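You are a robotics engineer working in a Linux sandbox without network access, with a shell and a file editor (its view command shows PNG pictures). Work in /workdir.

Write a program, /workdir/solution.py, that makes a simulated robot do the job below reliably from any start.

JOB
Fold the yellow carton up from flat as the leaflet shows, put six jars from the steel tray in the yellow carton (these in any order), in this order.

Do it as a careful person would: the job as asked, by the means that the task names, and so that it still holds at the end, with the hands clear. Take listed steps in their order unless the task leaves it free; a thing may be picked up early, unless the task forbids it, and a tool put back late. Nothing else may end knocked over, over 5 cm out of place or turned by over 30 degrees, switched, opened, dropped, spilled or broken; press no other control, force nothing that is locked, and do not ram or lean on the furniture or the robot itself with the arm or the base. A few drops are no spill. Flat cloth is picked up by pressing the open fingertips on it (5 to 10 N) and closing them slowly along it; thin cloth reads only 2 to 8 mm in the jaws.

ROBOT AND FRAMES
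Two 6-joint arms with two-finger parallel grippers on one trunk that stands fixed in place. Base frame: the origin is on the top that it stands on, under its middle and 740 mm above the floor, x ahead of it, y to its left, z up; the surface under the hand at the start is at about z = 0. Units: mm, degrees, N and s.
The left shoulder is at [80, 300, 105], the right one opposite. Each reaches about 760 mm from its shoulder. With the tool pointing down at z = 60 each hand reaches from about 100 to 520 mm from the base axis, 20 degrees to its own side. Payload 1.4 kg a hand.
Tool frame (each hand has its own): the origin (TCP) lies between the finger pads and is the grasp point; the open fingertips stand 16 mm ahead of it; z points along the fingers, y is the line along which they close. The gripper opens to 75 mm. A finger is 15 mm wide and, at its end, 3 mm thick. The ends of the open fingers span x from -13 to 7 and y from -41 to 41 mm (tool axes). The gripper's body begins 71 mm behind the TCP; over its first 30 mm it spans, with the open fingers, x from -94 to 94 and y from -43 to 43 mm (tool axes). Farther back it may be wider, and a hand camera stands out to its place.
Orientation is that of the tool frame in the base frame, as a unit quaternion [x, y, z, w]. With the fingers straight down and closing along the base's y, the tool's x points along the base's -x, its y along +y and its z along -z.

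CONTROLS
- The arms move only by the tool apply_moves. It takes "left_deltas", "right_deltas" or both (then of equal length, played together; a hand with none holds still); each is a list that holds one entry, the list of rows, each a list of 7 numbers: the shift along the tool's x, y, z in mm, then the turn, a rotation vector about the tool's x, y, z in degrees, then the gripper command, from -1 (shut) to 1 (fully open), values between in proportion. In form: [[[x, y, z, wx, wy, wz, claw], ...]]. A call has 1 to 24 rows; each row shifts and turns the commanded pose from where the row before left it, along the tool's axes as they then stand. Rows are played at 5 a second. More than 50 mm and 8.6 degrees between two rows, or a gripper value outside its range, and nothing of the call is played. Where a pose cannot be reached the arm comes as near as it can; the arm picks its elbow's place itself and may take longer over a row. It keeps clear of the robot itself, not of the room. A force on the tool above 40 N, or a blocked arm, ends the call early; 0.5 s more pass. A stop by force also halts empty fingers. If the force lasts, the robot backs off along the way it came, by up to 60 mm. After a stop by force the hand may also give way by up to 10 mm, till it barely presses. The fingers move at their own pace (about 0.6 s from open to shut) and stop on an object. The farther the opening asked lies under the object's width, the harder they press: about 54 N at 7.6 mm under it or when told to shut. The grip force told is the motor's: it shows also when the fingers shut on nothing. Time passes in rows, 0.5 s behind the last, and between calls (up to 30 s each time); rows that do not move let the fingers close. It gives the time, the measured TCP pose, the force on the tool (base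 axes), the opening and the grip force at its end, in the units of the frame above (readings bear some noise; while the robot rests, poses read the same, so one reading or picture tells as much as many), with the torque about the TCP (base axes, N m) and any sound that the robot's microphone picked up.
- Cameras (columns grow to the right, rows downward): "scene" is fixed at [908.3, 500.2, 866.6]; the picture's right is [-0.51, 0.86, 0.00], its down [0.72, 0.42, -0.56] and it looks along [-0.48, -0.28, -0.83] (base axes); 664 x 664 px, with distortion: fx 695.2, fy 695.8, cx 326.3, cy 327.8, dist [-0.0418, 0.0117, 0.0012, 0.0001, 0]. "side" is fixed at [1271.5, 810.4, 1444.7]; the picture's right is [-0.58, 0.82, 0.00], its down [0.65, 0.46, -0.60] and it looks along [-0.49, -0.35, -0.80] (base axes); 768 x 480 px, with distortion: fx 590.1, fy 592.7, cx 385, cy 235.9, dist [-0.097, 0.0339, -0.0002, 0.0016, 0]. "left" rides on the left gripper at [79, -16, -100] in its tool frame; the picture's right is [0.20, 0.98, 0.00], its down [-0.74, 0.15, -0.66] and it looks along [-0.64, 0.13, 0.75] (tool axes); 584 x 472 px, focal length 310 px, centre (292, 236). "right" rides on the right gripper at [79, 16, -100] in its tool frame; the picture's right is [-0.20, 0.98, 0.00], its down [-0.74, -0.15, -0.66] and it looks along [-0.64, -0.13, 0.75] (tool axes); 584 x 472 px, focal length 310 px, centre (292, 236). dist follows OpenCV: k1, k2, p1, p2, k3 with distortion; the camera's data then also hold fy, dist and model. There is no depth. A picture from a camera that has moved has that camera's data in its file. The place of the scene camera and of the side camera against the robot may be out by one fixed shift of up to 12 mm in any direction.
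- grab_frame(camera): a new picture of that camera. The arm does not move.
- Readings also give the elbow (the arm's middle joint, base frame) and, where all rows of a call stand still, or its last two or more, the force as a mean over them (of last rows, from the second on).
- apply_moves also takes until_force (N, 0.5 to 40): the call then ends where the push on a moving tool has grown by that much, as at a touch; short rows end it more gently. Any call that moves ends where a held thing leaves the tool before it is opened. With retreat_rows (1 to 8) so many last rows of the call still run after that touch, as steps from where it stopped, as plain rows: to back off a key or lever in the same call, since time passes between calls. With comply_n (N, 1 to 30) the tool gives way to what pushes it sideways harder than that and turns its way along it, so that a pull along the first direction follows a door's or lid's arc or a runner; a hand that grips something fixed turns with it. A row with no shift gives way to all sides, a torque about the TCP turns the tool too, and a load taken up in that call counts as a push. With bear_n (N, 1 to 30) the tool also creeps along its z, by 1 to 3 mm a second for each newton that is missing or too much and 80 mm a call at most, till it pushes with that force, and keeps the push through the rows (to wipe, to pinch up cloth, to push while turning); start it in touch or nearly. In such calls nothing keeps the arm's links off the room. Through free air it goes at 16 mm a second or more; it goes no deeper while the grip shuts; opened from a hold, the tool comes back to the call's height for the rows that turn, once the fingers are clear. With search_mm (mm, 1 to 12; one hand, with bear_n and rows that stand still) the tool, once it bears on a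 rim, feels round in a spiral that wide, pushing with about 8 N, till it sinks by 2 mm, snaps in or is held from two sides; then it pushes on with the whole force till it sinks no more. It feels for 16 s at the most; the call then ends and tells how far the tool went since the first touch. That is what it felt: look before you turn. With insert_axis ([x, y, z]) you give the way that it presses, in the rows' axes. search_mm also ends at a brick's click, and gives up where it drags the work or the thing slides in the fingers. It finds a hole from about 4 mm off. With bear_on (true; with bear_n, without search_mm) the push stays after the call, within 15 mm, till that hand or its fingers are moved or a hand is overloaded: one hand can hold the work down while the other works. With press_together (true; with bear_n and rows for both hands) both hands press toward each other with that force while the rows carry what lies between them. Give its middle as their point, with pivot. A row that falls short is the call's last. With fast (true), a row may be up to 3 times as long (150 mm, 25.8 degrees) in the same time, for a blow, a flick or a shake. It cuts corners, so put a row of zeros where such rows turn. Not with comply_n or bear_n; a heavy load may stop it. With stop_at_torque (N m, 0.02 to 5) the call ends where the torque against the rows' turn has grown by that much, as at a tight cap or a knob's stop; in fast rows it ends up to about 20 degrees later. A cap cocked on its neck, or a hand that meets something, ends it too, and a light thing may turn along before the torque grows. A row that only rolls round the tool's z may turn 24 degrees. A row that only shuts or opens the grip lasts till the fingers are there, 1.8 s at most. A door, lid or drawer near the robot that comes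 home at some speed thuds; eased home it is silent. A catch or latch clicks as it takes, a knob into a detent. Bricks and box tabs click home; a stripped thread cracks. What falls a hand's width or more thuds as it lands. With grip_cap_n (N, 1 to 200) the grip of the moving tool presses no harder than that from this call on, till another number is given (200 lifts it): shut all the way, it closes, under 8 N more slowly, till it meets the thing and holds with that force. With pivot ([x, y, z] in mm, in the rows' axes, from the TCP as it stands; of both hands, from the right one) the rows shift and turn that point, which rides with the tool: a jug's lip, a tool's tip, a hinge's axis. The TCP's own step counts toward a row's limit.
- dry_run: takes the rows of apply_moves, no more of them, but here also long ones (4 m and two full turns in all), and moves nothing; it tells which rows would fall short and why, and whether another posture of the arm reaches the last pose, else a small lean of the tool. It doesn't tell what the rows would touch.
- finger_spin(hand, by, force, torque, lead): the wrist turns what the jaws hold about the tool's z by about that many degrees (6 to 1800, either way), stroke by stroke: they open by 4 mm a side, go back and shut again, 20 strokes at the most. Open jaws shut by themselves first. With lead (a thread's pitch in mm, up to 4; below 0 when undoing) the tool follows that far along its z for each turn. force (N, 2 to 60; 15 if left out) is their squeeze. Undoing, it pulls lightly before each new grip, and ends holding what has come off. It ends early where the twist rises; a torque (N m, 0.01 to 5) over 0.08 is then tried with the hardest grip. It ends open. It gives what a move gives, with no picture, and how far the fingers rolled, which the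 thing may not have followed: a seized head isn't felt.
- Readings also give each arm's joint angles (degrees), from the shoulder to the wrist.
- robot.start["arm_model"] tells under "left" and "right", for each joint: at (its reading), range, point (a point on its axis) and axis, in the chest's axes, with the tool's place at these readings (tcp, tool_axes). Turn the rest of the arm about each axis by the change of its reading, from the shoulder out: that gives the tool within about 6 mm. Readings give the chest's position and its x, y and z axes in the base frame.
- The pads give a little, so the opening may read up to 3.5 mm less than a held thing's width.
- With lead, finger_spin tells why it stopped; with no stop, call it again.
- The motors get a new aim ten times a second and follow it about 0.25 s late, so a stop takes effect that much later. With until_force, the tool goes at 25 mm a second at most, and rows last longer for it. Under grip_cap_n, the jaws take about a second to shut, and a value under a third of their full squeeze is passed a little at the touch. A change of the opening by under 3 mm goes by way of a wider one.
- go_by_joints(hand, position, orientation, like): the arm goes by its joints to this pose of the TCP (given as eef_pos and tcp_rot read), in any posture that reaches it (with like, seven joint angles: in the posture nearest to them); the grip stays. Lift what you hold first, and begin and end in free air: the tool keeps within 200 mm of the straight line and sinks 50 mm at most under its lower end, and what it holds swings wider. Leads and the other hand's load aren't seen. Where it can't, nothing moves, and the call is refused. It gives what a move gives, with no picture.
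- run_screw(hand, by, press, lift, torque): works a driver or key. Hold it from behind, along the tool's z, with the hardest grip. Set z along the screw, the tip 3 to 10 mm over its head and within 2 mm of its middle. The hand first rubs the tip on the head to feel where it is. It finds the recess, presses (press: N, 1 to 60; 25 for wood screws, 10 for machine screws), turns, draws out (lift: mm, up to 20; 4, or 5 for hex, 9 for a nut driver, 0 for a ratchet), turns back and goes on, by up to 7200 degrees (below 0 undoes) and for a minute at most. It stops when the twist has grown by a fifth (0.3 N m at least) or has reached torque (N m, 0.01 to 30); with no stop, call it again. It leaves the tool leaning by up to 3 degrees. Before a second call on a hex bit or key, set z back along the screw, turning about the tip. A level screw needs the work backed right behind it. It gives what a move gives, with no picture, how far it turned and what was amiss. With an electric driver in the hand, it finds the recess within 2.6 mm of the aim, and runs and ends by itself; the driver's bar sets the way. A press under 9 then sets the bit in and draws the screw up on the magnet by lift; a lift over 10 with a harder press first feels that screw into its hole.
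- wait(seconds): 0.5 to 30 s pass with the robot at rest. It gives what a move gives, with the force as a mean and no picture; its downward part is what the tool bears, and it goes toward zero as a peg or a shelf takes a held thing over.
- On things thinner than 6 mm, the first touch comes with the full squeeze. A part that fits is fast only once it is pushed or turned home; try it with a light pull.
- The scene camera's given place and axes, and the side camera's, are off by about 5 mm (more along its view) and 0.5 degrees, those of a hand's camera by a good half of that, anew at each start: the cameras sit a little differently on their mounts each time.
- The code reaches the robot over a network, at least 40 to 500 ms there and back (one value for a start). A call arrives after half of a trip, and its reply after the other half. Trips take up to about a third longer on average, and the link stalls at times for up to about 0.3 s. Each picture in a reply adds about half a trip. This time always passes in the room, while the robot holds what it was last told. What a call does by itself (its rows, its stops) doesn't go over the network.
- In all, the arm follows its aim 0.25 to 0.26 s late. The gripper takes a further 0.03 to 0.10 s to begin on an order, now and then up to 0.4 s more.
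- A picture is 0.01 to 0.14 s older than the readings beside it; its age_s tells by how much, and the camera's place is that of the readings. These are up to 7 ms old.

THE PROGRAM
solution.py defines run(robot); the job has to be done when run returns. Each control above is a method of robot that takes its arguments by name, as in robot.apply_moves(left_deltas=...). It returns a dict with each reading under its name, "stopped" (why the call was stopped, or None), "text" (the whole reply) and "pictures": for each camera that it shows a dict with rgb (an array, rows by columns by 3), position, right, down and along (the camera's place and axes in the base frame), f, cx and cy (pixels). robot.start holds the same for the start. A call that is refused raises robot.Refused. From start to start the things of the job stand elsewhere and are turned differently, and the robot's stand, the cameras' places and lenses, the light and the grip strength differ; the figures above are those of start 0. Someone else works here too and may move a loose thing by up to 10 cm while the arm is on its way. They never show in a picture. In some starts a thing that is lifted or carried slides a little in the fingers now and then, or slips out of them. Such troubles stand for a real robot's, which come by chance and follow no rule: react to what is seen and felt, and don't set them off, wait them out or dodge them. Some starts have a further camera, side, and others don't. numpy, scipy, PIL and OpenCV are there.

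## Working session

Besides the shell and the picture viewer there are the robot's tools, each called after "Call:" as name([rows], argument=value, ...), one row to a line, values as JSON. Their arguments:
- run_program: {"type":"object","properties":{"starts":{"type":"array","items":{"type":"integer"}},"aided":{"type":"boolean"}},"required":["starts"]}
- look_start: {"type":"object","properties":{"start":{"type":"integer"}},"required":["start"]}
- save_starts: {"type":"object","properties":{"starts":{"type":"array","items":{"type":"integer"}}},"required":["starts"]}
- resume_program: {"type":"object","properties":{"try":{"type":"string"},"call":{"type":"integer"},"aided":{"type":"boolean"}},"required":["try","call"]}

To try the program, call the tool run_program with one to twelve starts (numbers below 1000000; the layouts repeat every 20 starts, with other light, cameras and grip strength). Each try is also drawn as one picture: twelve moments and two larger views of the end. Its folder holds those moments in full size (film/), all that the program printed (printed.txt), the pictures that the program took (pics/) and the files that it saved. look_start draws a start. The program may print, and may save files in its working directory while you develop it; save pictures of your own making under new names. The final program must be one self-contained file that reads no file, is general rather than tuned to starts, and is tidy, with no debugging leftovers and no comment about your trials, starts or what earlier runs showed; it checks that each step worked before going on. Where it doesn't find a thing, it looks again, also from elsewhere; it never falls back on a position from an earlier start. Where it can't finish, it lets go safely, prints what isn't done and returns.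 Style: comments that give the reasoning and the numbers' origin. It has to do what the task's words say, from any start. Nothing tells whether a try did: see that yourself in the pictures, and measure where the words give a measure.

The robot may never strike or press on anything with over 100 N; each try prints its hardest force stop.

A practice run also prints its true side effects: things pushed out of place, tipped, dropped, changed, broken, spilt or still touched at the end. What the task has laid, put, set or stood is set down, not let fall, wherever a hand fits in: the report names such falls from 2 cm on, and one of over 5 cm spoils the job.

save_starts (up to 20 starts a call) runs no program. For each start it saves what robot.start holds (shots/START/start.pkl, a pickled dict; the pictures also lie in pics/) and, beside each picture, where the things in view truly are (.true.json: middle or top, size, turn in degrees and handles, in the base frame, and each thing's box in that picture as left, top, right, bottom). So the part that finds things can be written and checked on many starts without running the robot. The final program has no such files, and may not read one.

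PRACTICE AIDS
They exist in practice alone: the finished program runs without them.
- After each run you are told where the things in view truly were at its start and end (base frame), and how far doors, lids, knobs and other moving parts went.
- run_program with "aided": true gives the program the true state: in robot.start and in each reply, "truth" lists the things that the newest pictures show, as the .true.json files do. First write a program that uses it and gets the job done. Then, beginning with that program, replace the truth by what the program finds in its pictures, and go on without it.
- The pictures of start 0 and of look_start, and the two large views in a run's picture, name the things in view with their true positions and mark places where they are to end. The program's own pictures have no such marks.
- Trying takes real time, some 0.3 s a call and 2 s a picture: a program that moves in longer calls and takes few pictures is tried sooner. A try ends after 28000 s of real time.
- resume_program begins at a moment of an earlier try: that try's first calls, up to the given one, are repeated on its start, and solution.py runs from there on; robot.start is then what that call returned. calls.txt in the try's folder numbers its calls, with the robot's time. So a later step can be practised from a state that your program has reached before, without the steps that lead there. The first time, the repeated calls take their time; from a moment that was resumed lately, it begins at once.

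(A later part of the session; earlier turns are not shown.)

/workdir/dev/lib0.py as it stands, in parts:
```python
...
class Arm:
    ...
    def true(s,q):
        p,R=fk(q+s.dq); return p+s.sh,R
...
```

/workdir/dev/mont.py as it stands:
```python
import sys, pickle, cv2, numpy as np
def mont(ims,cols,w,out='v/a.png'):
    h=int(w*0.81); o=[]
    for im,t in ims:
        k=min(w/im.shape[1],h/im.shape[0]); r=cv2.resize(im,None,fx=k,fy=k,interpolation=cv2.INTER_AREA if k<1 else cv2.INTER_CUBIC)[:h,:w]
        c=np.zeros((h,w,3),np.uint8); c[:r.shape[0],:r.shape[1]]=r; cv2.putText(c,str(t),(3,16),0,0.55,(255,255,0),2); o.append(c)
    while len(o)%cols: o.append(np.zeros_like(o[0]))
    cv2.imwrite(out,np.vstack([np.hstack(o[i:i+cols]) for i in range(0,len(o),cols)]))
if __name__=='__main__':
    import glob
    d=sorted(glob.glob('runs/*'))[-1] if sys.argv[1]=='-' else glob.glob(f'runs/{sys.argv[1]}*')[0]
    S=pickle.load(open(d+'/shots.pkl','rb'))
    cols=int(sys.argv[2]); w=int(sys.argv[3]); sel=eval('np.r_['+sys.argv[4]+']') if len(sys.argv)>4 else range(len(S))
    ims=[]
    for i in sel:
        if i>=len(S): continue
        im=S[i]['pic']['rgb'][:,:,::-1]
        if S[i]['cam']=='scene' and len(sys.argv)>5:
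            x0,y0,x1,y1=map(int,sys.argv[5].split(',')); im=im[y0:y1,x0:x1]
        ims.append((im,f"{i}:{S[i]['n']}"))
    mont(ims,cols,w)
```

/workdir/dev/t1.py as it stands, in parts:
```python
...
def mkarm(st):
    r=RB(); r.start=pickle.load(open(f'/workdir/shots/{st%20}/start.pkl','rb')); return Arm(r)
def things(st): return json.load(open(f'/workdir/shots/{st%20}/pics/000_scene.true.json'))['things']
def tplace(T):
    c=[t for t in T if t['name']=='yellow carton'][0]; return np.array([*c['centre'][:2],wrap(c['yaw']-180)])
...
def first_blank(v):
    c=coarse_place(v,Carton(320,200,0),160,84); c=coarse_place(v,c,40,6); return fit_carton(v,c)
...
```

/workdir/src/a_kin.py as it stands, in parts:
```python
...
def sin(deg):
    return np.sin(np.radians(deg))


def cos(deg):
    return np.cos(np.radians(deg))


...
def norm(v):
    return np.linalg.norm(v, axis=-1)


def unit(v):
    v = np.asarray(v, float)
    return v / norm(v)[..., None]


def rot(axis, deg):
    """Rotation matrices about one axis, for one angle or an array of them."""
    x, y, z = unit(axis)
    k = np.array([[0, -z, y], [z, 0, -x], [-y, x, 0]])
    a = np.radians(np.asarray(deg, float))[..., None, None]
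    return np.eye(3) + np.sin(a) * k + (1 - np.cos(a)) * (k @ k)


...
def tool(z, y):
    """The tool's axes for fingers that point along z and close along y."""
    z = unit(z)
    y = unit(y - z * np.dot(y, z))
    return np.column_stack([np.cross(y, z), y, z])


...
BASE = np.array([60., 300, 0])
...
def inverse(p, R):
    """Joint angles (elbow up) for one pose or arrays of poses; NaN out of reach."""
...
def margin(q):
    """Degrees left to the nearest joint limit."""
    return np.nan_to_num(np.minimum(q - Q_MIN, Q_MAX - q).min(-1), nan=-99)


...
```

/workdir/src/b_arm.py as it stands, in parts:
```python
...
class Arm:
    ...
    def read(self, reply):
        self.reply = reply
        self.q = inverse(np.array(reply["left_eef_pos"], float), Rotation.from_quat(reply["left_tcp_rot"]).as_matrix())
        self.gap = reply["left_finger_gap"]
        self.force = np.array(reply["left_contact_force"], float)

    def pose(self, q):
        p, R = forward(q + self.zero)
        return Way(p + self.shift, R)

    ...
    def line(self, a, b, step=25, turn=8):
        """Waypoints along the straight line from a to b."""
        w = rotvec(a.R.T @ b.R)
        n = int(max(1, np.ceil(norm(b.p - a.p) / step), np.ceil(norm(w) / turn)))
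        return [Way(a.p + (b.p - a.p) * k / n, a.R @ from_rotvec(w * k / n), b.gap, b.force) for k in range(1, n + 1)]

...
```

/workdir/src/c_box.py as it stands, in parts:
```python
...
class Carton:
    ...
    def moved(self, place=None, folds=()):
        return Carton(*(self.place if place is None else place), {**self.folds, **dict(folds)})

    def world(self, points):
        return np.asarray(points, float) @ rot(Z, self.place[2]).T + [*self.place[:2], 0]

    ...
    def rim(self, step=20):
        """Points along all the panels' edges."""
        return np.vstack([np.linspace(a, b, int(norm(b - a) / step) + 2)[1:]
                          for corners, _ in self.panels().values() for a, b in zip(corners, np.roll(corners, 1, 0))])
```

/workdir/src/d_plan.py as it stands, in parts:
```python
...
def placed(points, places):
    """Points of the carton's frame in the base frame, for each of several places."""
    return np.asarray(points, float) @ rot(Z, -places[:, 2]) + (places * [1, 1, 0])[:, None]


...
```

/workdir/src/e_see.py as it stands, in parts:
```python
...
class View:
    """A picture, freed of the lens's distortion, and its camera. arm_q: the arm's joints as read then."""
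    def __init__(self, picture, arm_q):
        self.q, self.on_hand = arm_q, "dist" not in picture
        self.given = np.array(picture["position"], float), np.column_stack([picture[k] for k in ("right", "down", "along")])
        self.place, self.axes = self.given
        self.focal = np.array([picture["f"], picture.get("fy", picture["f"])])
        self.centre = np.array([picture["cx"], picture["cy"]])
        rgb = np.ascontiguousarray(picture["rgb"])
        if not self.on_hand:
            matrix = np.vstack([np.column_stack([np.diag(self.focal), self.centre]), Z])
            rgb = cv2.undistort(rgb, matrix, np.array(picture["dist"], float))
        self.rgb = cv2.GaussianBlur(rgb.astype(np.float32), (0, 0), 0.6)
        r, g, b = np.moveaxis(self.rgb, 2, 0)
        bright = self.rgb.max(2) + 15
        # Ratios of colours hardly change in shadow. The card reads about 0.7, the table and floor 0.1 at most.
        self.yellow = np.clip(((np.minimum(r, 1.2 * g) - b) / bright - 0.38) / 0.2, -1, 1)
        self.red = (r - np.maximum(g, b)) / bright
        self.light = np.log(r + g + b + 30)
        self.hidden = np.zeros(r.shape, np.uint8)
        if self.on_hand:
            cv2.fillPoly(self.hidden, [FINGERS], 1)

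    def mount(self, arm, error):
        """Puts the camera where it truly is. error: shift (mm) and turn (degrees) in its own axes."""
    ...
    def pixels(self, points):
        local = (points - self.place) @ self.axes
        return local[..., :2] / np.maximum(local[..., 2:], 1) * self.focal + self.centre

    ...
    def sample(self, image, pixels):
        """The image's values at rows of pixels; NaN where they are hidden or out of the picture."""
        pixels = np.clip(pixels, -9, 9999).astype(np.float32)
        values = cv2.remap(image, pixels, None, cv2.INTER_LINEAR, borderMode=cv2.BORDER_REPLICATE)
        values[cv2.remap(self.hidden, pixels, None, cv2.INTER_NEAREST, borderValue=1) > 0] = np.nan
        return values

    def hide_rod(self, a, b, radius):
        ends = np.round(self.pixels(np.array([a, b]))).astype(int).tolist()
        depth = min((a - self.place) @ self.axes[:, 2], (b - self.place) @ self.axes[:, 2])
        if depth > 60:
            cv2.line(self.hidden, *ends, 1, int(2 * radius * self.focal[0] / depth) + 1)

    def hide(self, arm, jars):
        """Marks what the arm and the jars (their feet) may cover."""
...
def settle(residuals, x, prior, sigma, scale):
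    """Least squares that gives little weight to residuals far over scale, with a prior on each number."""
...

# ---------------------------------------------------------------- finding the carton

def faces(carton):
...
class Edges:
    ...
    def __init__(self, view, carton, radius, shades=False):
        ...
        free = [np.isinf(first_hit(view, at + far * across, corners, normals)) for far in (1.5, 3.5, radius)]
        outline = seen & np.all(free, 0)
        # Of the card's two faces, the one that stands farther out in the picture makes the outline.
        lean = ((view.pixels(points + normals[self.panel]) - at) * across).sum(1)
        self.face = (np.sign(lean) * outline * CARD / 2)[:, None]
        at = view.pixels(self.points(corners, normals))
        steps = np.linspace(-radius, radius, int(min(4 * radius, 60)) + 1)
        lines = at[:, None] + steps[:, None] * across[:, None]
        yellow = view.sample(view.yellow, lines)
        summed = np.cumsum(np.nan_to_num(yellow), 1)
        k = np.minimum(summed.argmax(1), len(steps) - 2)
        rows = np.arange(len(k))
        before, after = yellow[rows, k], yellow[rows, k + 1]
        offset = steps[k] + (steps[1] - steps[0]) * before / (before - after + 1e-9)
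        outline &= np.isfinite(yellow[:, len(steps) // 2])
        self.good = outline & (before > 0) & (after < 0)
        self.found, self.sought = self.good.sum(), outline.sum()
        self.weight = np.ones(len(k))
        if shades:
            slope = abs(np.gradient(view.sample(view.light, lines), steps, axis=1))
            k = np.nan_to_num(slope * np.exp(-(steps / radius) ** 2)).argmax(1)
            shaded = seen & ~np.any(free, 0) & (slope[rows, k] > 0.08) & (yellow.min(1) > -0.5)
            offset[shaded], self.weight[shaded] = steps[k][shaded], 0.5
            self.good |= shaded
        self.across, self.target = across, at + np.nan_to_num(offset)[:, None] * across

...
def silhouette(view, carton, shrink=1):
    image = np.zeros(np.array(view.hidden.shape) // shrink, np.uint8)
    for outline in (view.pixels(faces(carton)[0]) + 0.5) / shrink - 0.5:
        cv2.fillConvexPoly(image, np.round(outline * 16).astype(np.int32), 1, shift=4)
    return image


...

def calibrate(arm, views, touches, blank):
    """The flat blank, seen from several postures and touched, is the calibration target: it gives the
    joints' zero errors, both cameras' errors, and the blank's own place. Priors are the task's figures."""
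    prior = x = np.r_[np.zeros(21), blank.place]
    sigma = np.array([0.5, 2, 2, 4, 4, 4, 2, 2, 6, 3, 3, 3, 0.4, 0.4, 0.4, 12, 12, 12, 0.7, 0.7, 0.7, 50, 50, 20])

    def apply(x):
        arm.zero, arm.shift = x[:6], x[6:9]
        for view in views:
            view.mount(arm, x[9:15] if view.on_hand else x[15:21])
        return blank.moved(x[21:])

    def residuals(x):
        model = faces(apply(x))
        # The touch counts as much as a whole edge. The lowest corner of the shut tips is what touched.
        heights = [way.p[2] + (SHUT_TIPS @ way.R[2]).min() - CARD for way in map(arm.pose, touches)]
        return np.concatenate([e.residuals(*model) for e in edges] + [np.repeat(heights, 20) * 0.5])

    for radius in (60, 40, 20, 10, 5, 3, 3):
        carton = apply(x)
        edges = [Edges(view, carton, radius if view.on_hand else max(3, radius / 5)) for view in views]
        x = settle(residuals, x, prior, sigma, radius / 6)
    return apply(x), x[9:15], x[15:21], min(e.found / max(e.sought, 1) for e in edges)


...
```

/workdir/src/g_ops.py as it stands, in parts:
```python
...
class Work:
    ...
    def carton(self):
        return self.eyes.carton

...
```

View /workdir/v/a.png

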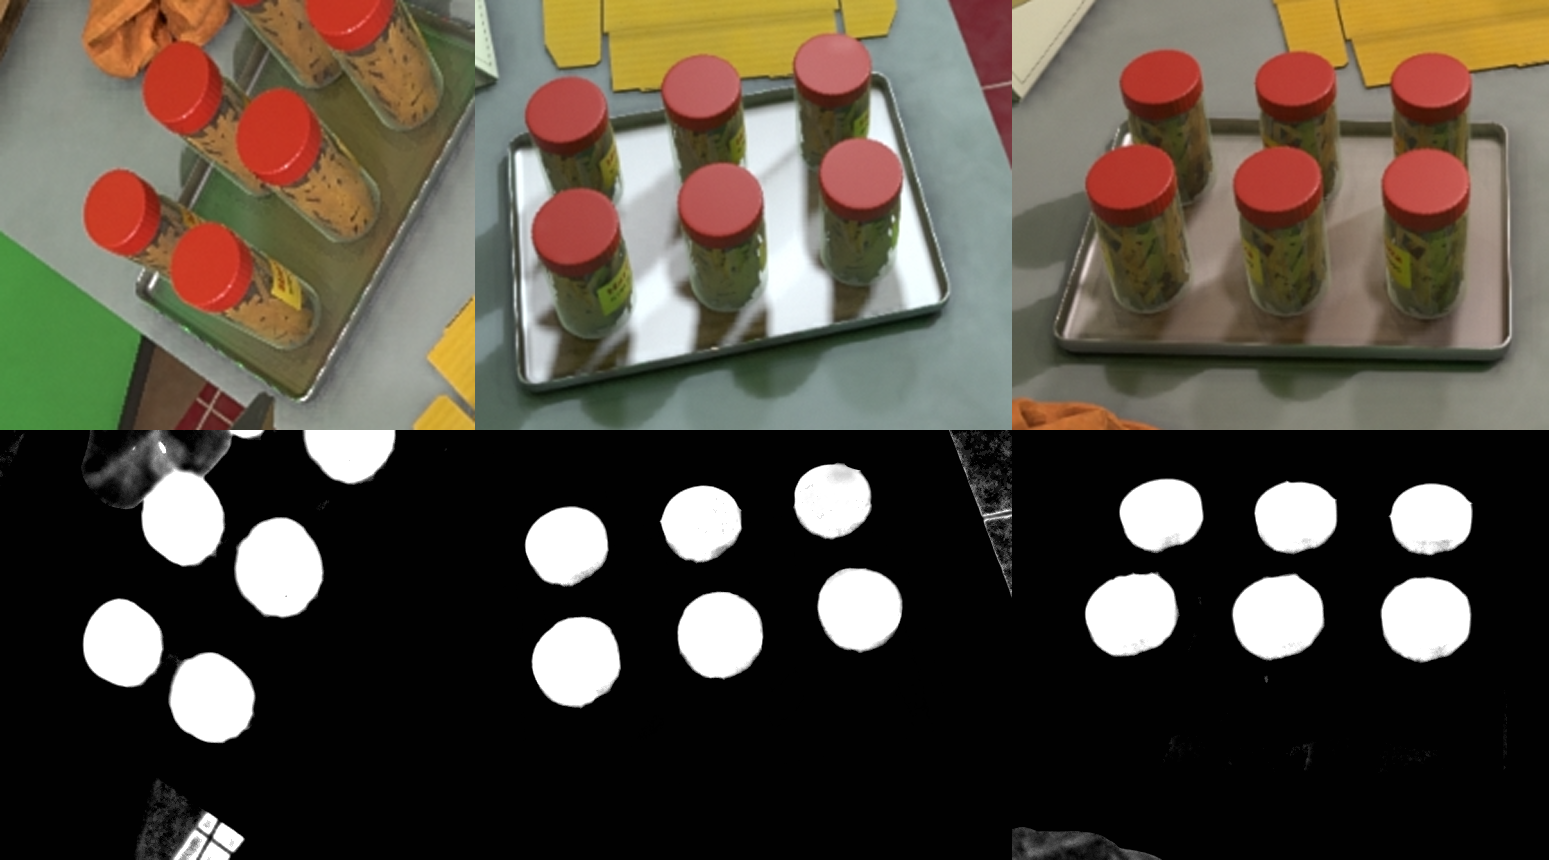

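```bash
cd /workdir && python3 - <<'E'
s=open('src/e_see.py').read()
s=s.replace('''        self.light =''','''        hue = (g - b) / (abs(r - np.minimum(g, b)) + 10)  # near 0 on the lids, 0.4 on orange
        self.lid = np.clip(np.minimum((self.red - 0.24) / 0.12, (0.27 - hue) / 0.1), -1, 1)
        self.light =''')
s=s.replace('''    def hide_rod''','''    def from_above(self, image, xs, ys, z=0):
        """The image laid out on the plane at height z: a row for each x, a column for each y."""
        points = np.stack(np.broadcast_arrays(xs[:, None], ys, z), -1)
        ahead = (points - self.place) @ self.axes[:, 2] > 20
        return np.where(ahead, self.sample(image, self.pixels(points)), np.nan)

    def hide_rod''')
s=s.replace('''        yellow = view.sample(view.yellow, lines)
        summed = np.cumsum(np.nan_to_num(yellow), 1)
        k = np.minimum(summed.argmax(1), len(steps) - 2)
        rows = np.arange(len(k))
        before, after = yellow[rows, k], yellow[rows, k + 1]
        offset = steps[k] + (steps[1] - steps[0]) * before / (before - after + 1e-9)
        outline &= np.isfinite(yellow[:, len(steps) // 2])
        self.good = outline & (before > 0) & (after < 0)
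''','''        yellow = view.sample(view.yellow, lines)
        offset = crossing(yellow, steps)
        outline &= np.isfinite(yellow[:, len(steps) // 2])
        self.good = outline & np.isfinite(offset)
''').replace("self.weight = np.ones(len(k))","self.weight = np.ones(len(at))").replace("(slope[rows, k] > 0.08)","(slope[np.arange(len(k)), k] > 0.08)")
s=s.replace('''# ---------------------------------------------------------------- finding the carton
''','''def crossing(values, steps):
    """For each row, the step at which it best parts into positive before and negative after; else NaN."""
    k = np.minimum(np.cumsum(np.nan_to_num(values), 1).argmax(1), len(steps) - 2)
    before, after = values[np.arange(len(k)), k], values[np.arange(len(k)), k + 1]
    return np.where((before > 0) & (after < 0), steps[k] + (steps[1] - steps[0]) * before / (before - after + 1e-9), np.nan)


# ---------------------------------------------------------------- finding the carton
''')
s+='''# ---------------------------------------------------------------- finding the table's edge, the leaflet and the jars

def straight_edge(rises, xs, ys, slopes, length):
    """The stretch of that length along which the pictures change most: its two ends, and the mean change.
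    rises: for each picture, from above, the change toward greater y."""
    rises = np.array(rises)
    rise = (np.nansum(rises, 0) / np.maximum(np.isfinite(rises).sum(0), 1)).astype(np.float32)
    step, best = ys[1] - ys[0], []
    count = int(length / (xs[1] - xs[0]))
    for slope in slopes:
        columns = np.arange(len(ys)) + slope * (xs[:, None] - xs.mean()) / step
        sheared = ndimage.map_coordinates(rise, np.broadcast_arrays(np.arange(len(xs))[:, None], columns), order=1)
        summed = np.cumsum(sheared, 0)
        scores = (summed[count:] - summed[:-count]) / count
        i, k = np.unravel_index(scores.argmax(), scores.shape)
        best.append((scores[i, k], [[x, ys[k] + slope * (x - xs.mean())] for x in xs[[i, i + count]]]))
    score, ends = max(best)
    return np.array(ends), score


def find_table_edge(views):
    """The y at which the grey top ends and the red floor shows. Only from above the top is that the edge itself."""
    xs, ys = np.arange(100, 700, 6.), np.arange(280, 520, 1.)
    rises = [np.clip(view.from_above(view.red, xs, ys + 2.5) - view.from_above(view.red, xs, ys - 2.5), -0.3, 0.3)
             for view in views if view.on_hand]
    return straight_edge(rises, xs, ys, np.arange(-0.06, 0.061, 0.005), 580)


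def find_leaflet(views):
    """The ends of the leaflet's foot (420 mm long), where the table's grey gives way to its paler card."""
    xs, ys = np.arange(0, 800, 6.), np.arange(-130, 110, 2.)
    rises = []
    for view in views:
        light = np.where((view.yellow > 0) | (view.lid > 0), np.nan, view.light)
        rises.append(np.clip(view.from_above(light, xs, ys - 4) - view.from_above(light, xs, ys + 4), -0.15, 0.15))
    return straight_edge(rises, xs, ys, np.arange(-0.4, 0.41, 0.01), 420)


LID_RADIUS, LID_HEIGHT = 26.5, 14


def fit_lid(view, middle, top):
    """Refines a lid's middle on its outline: far off that is the top's rim, near by the lower rim.
    Also gives the share of the outline that the picture confirms."""
    out = rot(Z, np.arange(0, 360, 10)) @ X
    for radius in (9, 5, 3):
        far = out[:, :2] @ (middle - view.place[:2]) > LID_RADIUS * -1.
        heights = np.where(far, top, top - LID_HEIGHT)[:, None] * Z
        steps = np.linspace(-radius, radius, 25)
        lines = np.r_[middle, 0] + heights[:, None] + (LID_RADIUS + steps[:, None]) * out[:, None]
        offset = crossing(view.sample(view.lid, view.pixels(lines)), steps)
        good = np.isfinite(offset)
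        middle = middle + settle(lambda x: out[good, :2] @ x - offset[good], np.zeros(2), 0, np.full(2, 20.), radius / 4)
    return middle, np.mean(abs(np.nan_to_num(offset, nan=9)) < 2.2)


def find_lids(view, top, low, high):
    """The middles of the red lids whose tops are at that height, between the corners low and high."""
    xs, ys = (np.arange(a - 40, b + 40, 3.) for a, b in zip(low, high))
    red = np.nan_to_num(view.from_above(view.lid, xs, ys, top - LID_HEIGHT / 2)).astype(np.float32)
    far = np.hypot(*np.mgrid[-14:15, -14:15]) * 3
    disc, ring = (cv2.filter2D(red, -1, mask / mask.sum()) for mask in (far < 22, (far > 33) & (far < 42)))
    score = np.where(disc > 0.3, disc - 0.6 * ring, 0)
    peaks = np.argwhere((score == ndimage.maximum_filter(score, 15)) & (score > 0.7))
    lids = []
    for i, k in peaks[np.argsort(-score[tuple(peaks.T)])][:12]:
        middle, share = fit_lid(view, np.array([xs[i], ys[k]]), top)
        if share > 0.4 and all(norm(middle - other) > 40 for other in lids):
            lids.append(middle)
    return np.reshape(lids, (-1, 2))


'''
open('src/e_see.py','w').write(s)
E
cat > dev/t3.py <<'E'
import os; os.environ['OPENBLAS_NUM_THREADS']='1'
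exec(open('dev/t1.py').read().split("if __name__")[0])
def leaf(T):
    l=[t for t in T if t['name']=='leaflet'][0]; return np.array([l['centre'][:2]+(rot(Z,l['yaw']-180)@[u,96.5,0])[:2] for u in(-210,210)])
for st in range(20):
    arm=mkarm(st); v=View(arm.robot.start['pictures']['scene'],arm.q).hide(arm,[]); T=things(st); t=time.time()
    e,sc=find_leaflet([v]); L=find_lids(v,104,(450,-150),(900,360)); J=np.array([t['centre'][:2] for t in T if t['name']=='jar'])
    d=np.array([l-J[norm(J-l).argmin()] for l in L])
    print(st,(e-leaf(T)).ravel().round(),round(sc,2),len(L),d.mean(0),d.std(0),np.array([fit_lid(v,l,104)[1] for l in L]).min().round(2),round(time.time()-t,2))
for st in (3,9,12,17):
    S=pickle.load(open(f'runs/024_start{st}/shots.pkl','rb')); arm=mkarm(st); T=things(st); t=time.time()
    V=[View(s['pic'],s['q']).hide(arm,[]) for s in S if 'pic' in s]; TT=[s['q'] for s in S if s['cam']=='touch']
    v=V[5]; c,_=first_blank(v); L=find_lids(v,104,(450,-150),(900,360))
    for x in V:
        if not x.on_hand: x.hide(arm,np.c_[L,[4]*len(L)])
    b,h,sc,q=calibrate(arm,V,TT[:1],c); tp=tplace(T); print(st,arm.zero,sc,b.place-tp,round(time.time()-t,1))
    G=lambda P:(np.c_[P-b.place[:2],0*P[:,0]]@rot(Z,tp[2]-b.place[2]).T)[:,:2]+tp[:2]
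    e,s1=find_table_edge(V); l,s2=find_leaflet(V); print('  edge',e.ravel(),G(e).ravel(),round(s1,2),'leaf',(G(l)-leaf(T)).ravel(),round(s2,2))
    J=np.array([t['centre'][:2] for t in T if t['name']=='jar']); v.hidden[:]=0
    for x in (v,V[2]):
        L=find_lids(x,104,(450,-150),(900,360)); print('  ',np.array([l-J[norm(J-l).argmin()] for l in G(L)]).ravel())
E
python3 dev/t3.py
```

```text
0 [1. 7. 1. 0.] 0.15 4 [8.9 6.1] [0.4 0.3] 0.97 0.15
1 [-26. -15. -26. -32.] 0.14 6 [-10.4 -12.8] [1.  0.4] 1.0 0.16
2 [-18.   2. -15.   3.] 0.15 6 [-6.   5.5] [0.5 0.3] 0.97 0.15
3 [-35.   0. -32.   1.] 0.15 6 [-7.9  5.8] [1.3 1.7] 0.94 0.15
4 [-32. -19. -32.  -9.] 0.15 6 [-24.   -5.1] [0.7 1.1] 1.0 0.2
5 [  2. -20.   2.  -5.] 0.15 5 [11.7 -3.1] [1.2 0.5] 1.0 0.18
6 [-20. -21. -17. -25.] 0.15 6 [ -0.8 -13.4] [0.4 1.1] 0.92 0.13
7 [-10.  -8.  -9. -12.] 0.15 6 [ 3.4 -5.9] [0.6 0.9] 1.0 0.13
8 [-11.  -9. -11. -11.] 0.15 6 [-0.3 -5.2] [0.5 0.3] 0.97 0.16
9 [-19.  16. -16.   7.] 0.15 6 [0.5 8.9] [0.5 0.4] 0.86 0.15
10 [-14.   3. -14.  -3.] 0.15 6 [3.1 3. ] [1.3 0.5] 0.86 0.17
11 [ -6. -13.  -6.  -9.] 0.12 6 [-2.5 -2.7] [0.8 1.1] 0.64 0.16
12 [-24.  -4. -22. -11.] 0.15 6 [-0.1 -5. ] [1.4 0.8] 0.56 0.17
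13 [-15.  -3. -15.  -1.] 0.15 6 [-2.3  4.2] [0.9 0.5] 0.72 0.16
14 [-36.  -0. -35.   4.] 0.15 6 [-6.4  6.6] [0.8 1. ] 0.92 0.16
15 [-14. -16. -14. -15.] 0.13 6 [ 0.7 -7.9] [1.  0.9] 0.83 0.18
16 [ -6.  -8.  -5. -12.] 0.15 6 [ 7.7 -5.2] [0.3 0.5] 0.81 0.16
17 [-35.  -2. -18.   8.] 0.14 6 [-14.6  10.1] [0.2 0.4] 0.97 0.17
18 [-20. -31. -20. -32.] 0.15 6 [ -4.6 -22.7] [0.7 1.1] 0.75 0.14
19 [-16.  13. -16.  14.] 0.15 6 [5.7 9.3] [0.3 0.9] 0.86 0.14
3 [-0.3 -0.2 -0.2  3.6 -0.6 -1.7] [-4.8 -3.6 30.5 -0.2 -0.   0.3] [-16.2   1.   -0.4] 2.3
  edge [118. 377. 694. 377.] [133.1 374.9 709.1 378.5] 0.13 leaf [-11.8  -4.5  -8.4  -1. ] 0.15
   [ 0.   3.4 -0.6  3.5 -0.4  3.8  0.2  4.6 -1.5  2.   0.8  4.4]
   [-2.3 -0.7 -2.8  0.2 -3.5 -0.3 -3.1  0.5]
9 [ 0.1 -1.2  1.2 -1.6  1.5  1.1] [-0.4  0.9 -2.2 -0.1 -0.4 -0.1] [1.5 1.7 0.2] 2.2
  edge [118.  373.8 694.  382.5] [117.  372.8 693.  379.6] 0.16 leaf [-9.1 -4.5 -5.8 -2.4] 0.14
   [-1.1  0.4 -0.1 -0.2 -1.8  0.6 -0.9  0.2 -1.  -0.5 -0.4 -0.5]
   [-2.6 -2.7]
12 [-0.4 -1.3  1.9 -5.1 -2.3  0.3] [ -4.7   3.9 -13.   -0.3   0.5   0.1] [11.  -2.5 -0.2] 2.0
  edge [100. 373. 676. 373.] [ 88.5 374.8 664.5 376.6] 0.17 leaf [-16.3  -3.1 -14.2  -7.9] 0.14
   [ 3.9 -2.2  2.2 -3.9  0.4 -2.4  1.1 -3.7  1.1 -2.1  4.3 -1.3]
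   [-1.  -4.8  1.1 -4.9  1.9 -6.  -0.1 -6.1 -2.8 -4.7]
17 [-0.1 -1.6  1.2 -2.1  0.7 -0.9] [-8.3  6.1  2.5 -0.1 -0.5  0.2] [5.2 0.7 0.3] 2.2
  edge [100.  371.1 676.  382.6] [ 95.6 371.6 671.6 380. ] 0.08 leaf [-11.4  -7.5   5.5  -3.7] 0.15
   [ 0.7 -0.4 -0.7 -0.6 -1.4  0.   0.  -0.4 -1.   0.6 -0.4  0.3]
   [ 1.5 -3.  -0.2 -3.1  3.8 -2.3  2.3 -2.9 -2.2 -2.8]
```

```bash
cd /workdir && cat > dev/t4.py <<'E'
exec(open('dev/t1.py').read().split("if __name__")[0])
for st in range(20):
    T=things(st); J=np.array([t['centre'][:2] for t in T if t['name']=='jar']); r=norm(J-BASE[:2]); arm=mkarm(st)
    need=[]
    for j in J:
        out=unit(np.r_[j-BASE[:2],0])
        for tilt in range(0,90,2):
            R=tool(out*sin(tilt)-Z*cos(tilt),np.cross(Z,out))
            if min(margin(inverse(np.r_[j,z],R)) for z in (88,125))>1: break
        need.append(tilt)
    v=View(arm.robot.start['pictures']['scene'],arm.q)
    print(st,J.min(0),J.max(0),np.sort(r).round().astype(int),sorted(need),len(find_lids(v,104,(400,-200),(950,360))))
for tilt in range(0,90,10):
    R=tool(X*sin(tilt)-Z*cos(tilt),Y); r=np.arange(100,900,5.)
    for z in (88,160):
        ok=r[margin(inverse(np.c_[r+60,r*0+300,r*0+z],np.broadcast_to(R,(len(r),3,3))))>2]; print(tilt,z,ok[[0,-1]] if len(ok) else None,end='   ')
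    print()
E
python3 dev/t4.py
```

```text
0 [677. 112.] [783. 296.] [617 635 664 703 719 745] [46, 48, 56, 66, 70, 78] 3
1 [606.  48.] [784. 138.] [571 603 655 683 740 765] [36, 42, 54, 60, 76, 88] 6
2 [624.  47.] [710. 223.] [569 588 618 655 671 698] [36, 38, 46, 54, 56, 64] 5
3 [664.  96.] [765. 279.] [605 623 653 690 705 732] [42, 46, 52, 62, 66, 74] 6
4 [608.  91.] [710. 274.] [549 569 601 635 652 680] [30, 34, 42, 48, 52, 60] 6
5 [610. 125.] [724. 313.] [570 573 579 655 659 664] [36, 36, 38, 54, 54, 56] 6
6 [724. 113.] [835. 299.] [683 687 690 769 773 775] [60, 60, 62, 88, 88, 88] 6
7 [680.  50.] [782. 234.] [639 647 666 726 732 749] [50, 52, 56, 72, 74, 80] 6
8 [671. 104.] [794. 294.] [636 638 650 722 724 734] [50, 50, 52, 70, 72, 74] 6
9 [675. -39.] [772. 142.] [636 669 712 719 748 786] [50, 56, 68, 70, 80, 88] 6
10 [656.  72.] [781. 263.] [628 631 638 714 716 723] [48, 48, 50, 68, 68, 72] 6
11 [609.  72.] [789. 168.] [569 591 655 675 743 759] [34, 40, 54, 58, 78, 84] 6
12 [625.  76.] [713. 253.] [569 582 607 655 666 688] [34, 38, 42, 54, 56, 62] 6
13 [686. 114.] [788. 296.] [626 642 668 712 726 750] [46, 50, 56, 68, 72, 80] 6
14 [658.  76.] [773. 264.] [600 628 667 684 709 743] [42, 48, 56, 60, 66, 78] 6
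15 [624.  47.] [710. 223.] [569 588 618 655 671 698] [36, 38, 46, 54, 56, 64] 6
16 [613.  99.] [715. 282.] [569 571 586 656 657 670] [36, 36, 38, 54, 54, 56] 6
17 [679. 121.] [769. 298.] [619 628 648 705 713 731] [46, 48, 52, 66, 68, 74] 6
18 [572.   1.] [674. 184.] [542 558 589 626 642 669] [30, 32, 40, 48, 50, 56] 6
19 [685.   9.] [801. 197.] [664 669 683 750 753 767] [56, 56, 60, 80, 82, 88] 6
0 88 [100. 415.]   0 160 [150. 300.]   
10 88 [100. 475.]   10 160 [105. 410.]   
20 88 [100. 520.]   20 160 [100. 475.]   
30 88 [100. 565.]   30 160 [100. 525.]   
40 88 [100. 610.]   40 160 [100. 575.]   
50 88 [115. 655.]   50 160 [100. 625.]   
60 88 [165. 695.]   60 160 [125. 670.]   
70 88 [205. 730.]   70 160 [165. 710.]   
80 88 [315. 755.]   80 160 [210. 740.]   
```

```bash
cd /workdir
cat > dev/t5.py <<'E'
exec(open('dev/t1.py').read().split("if __name__")[0])
ims=[]
for st,i,zero,sc in ((17,3,[-0.1,-1.6,1.2,-2.1,0.7,-0.9],[-8.3,6.1,2.5,-0.1,-0.5,0.2]),(17,5,[-0.1,-1.6,1.2,-2.1,0.7,-0.9],[-8.3,6.1,2.5,-0.1,-0.5,0.2]),(9,3,[.1,-1.2,1.2,-1.6,1.5,1.1],[-0.4,0.9,-2.2,-0.1,-0.4,-0.1])):
    S=pickle.load(open(f'runs/024_start{st}/shots.pkl','rb')); arm=mkarm(st); arm.zero=np.array(zero)
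    v=View(S[i]['pic'],S[i]['q']).mount(arm,np.array(sc)); w=arm.pose(v.q); print(w.R.T@unit(w.p-v.place))
    xs,zs=np.meshgrid(np.arange(-170,130,.6),np.arange(-270,40,.6)); P=w.p+np.stack([xs,0*xs,zs],-1)@w.R.T
    im=cv2.remap(v.rgb,v.pixels(P).astype('f4'),None,cv2.INTER_CUBIC); im=(np.sqrt(im.clip(0,255)/255)*255)[:,:,::-1].astype('u1').copy()
    for x in range(-150,130,50): cv2.line(im,(int((x+170)/.6),0),(int((x+170)/.6),999),(255,255,0),1); cv2.putText(im,str(x),(int((x+170)/.6),12),0,.4,(255,255,0))
    for z in range(-250,40,50): cv2.line(im,(0,int((z+270)/.6)),(999,int((z+270)/.6)),(255,255,0),1); cv2.putText(im,str(z),(0,int((z+270)/.6)),0,.4,(255,255,0))
    ims.append(im)
cv2.imwrite('v/a.png',np.hstack(ims))
print([t for t in json.load(open('shots/0/pics/000_side.true.json'))['things'] if 'tray' in t['name']], {t['name'] for s in range(20) for c in('side','scene','left','right') for t in json.load(open(f'shots/{s}/pics/000_{c}.true.json'))['things'] if 'carton' not in t['name']})
E
python3 dev/t5.py
```

```text
[0.1 1.  0.1]
[0.2 0.9 0.5]
[-0.7  0.7 -0.3]
[] {'leaflet', 'jar'}
```

View /workdir/v/a.png

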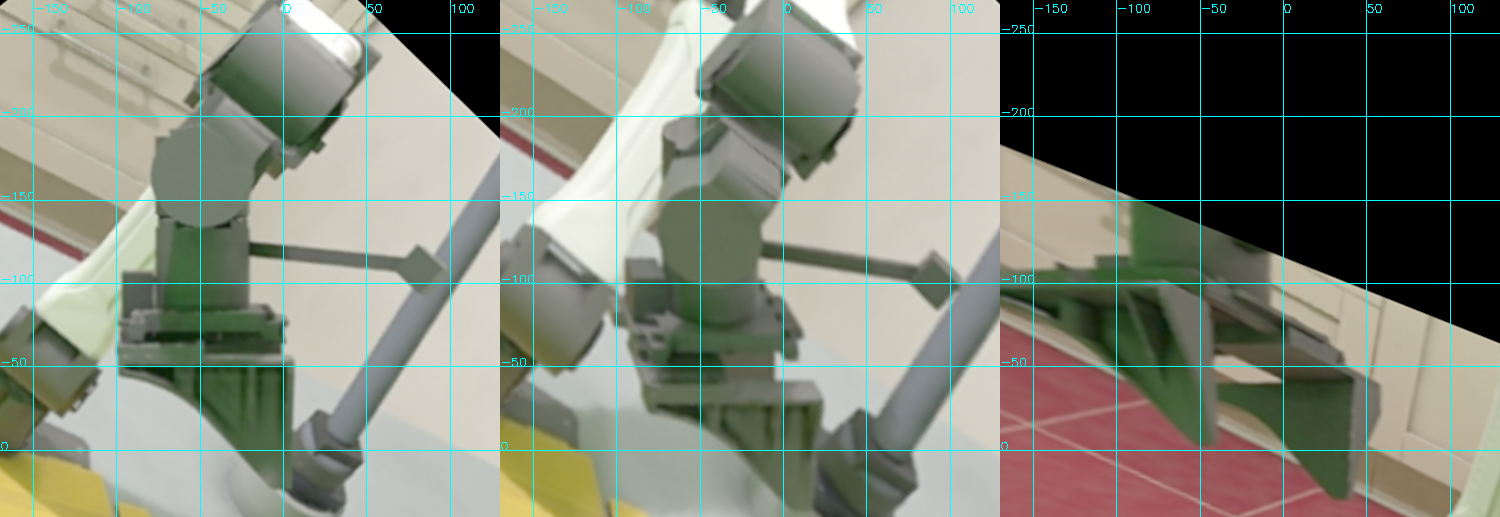

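```bash
cd /workdir
python3 - <<'E'
s=open('src/e_see.py').read()
s+='''TRAY = np.array([[140, 95], [-140, 95], [-140, -95], [140, -95]], float)  # its rim, which is 14 mm high


def tray_corners(place):
    return placed(np.c_[TRAY, np.zeros(4)], np.array([place], float))[0]


def find_tray(view, middle, yaws, shift):
    """The place, within shift (mm) of middle, at which the tray's rim lies on the most edges; and their share."""
    cell = 2.5
    xs, ys = (np.arange(-shift - 175, shift + 176, cell) + at for at in middle)
    light = view.from_above(view.light, xs, ys, 12)
    slopes = np.nan_to_num(np.gradient(light)).astype(np.float32)
    best = []
    for yaw in yaws:
        corners = tray_corners([0, 0, yaw])[:, :2]
        score = 0
        for k in (0, 1):  # each pair of sides counts only the edges that run along it
            across = unit(corners[k + 1] - corners[k + 2])
            edges = np.minimum(abs(np.tensordot(across, slopes, 1)) / 0.12, 1).astype(np.float32)
            mask = np.zeros((141, 141), np.float32)
            for a, b in (corners[k:k + 2], -corners[k:k + 2]):
                cv2.line(mask, *np.round(np.array([a, b])[:, ::-1] / cell + 70).astype(int).tolist(), 1, 2)
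            score = score + cv2.matchTemplate(edges, mask, cv2.TM_CCORR) / mask.sum() / 2
        _, top, _, (k, i) = cv2.minMaxLoc(score)
        best.append((top, xs[i + 70], ys[k + 70], yaw))
    return np.array(max(best)[1:]), max(best)[0]


'''
s=s.replace('''def calibrate(''','''def scan_folds(view, carton, crease, angles):
    """The fold of one crease at which the carton covers the most yellow. The expected fold wins a near tie."""
    evidence = view.yellow * (view.hidden == 0)
    area = (view.focal[0] / norm(carton.world([0, 0, 0]) - view.place)) ** 2  # pixels to a square mm
    options = [carton] + [carton.moved(folds={crease: deg}) for deg in angles]
    return max(options, key=lambda option: evidence[silhouette(view, option) > 0].sum() / area -
               4 * abs(option.folds[crease] - carton.folds[crease]))


def calibrate(''')
open('src/e_see.py','w').write(s)
E
cat > dev/t4.py <<'E'
import os; os.environ['OPENBLAS_NUM_THREADS']='1'
exec(open('dev/t1.py').read().split("if __name__")[0])
from mont import mont
ims=[]
for st in range(20):
    T=things(st); J=np.array([t['centre'][:2] for t in T if t['name']=='jar']); arm=mkarm(st)
    v=View(arm.robot.start['pictures']['scene'],arm.q); L=find_lids(v,104,(400,-200),(950,360))
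    v.hide(arm,np.c_[L,[4]*len(L)]); t=time.time()
    p,sc=find_tray(v,L.mean(0),np.arange(0,180,3),60); t=time.time()-t
    c,size,a=cv2.minAreaRect(J.astype('f4')); a=(a+90*(size[0]<size[1]))%180
    print(st,len(L),p[:2]-L.mean(0),round(p[2]-a),round(sc,2),round(t,1),end=' | ')
    im=v.rgb[:,:,::-1].astype('u1').copy(); px=v.pixels(tray_corners(p)+12*Z); cv2.polylines(im,[px.round().astype('i4')],True,(255,0,255),1)
    for l in L: cv2.circle(im,tuple(v.pixels(np.r_[l,104]).round().astype(int)),2,(255,255,0),-1)
    m=px.mean(0).astype(int); im=np.pad(im,((170,170),(170,170),(0,0)))[m[1]:m[1]+290,m[0]:m[0]+340]
    if st in (0,2,5,6,9,11,12,18): ims.append((im,st))
mont(ims,4,400)
E
python3 dev/t4.py
```

```text
0 3 [ 25. -60.] -1 0.57 0.3 | 1 6 [5. 0.] -1 0.51 0.4 | 2 5 [ -2.5 -22.5] 0 0.6 0.3 | 3 6 [17.5  0. ] 1 0.56 0.3 | 4 6 [10.  -2.5] 1 0.56 0.4 | 5 6 [2.5 7.5] 0 0.51 0.3 | 6 6 [12.5 10. ] -1 0.53 0.3 | 7 6 [7.5 2.5] 2 0.51 0.4 | 8 6 [5. 0.] 1 0.51 0.3 | 9 6 [ 2.5 -2.5] -1 0.58 0.3 | 10 6 [5. 0.] 2 0.5 0.3 | 11 6 [ 7.5 -5. ] 0 0.47 0.3 | 12 6 [ 2.5 -2.5] -2 0.57 0.3 | 13 6 [ 2.5 -5. ] 1 0.48 0.4 | 14 6 [15.   2.5] -1 0.66 0.4 | 15 6 [10.  -2.5] 0 0.48 0.3 | 16 6 [ 2.5 -5. ] -1 0.5 0.3 | 17 6 [10.  0.] -1 0.5 0.3 | 18 6 [5. 0.] -1 0.49 0.3 | 19 6 [2.5 0. ] 1 0.59 0.4 | 
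```

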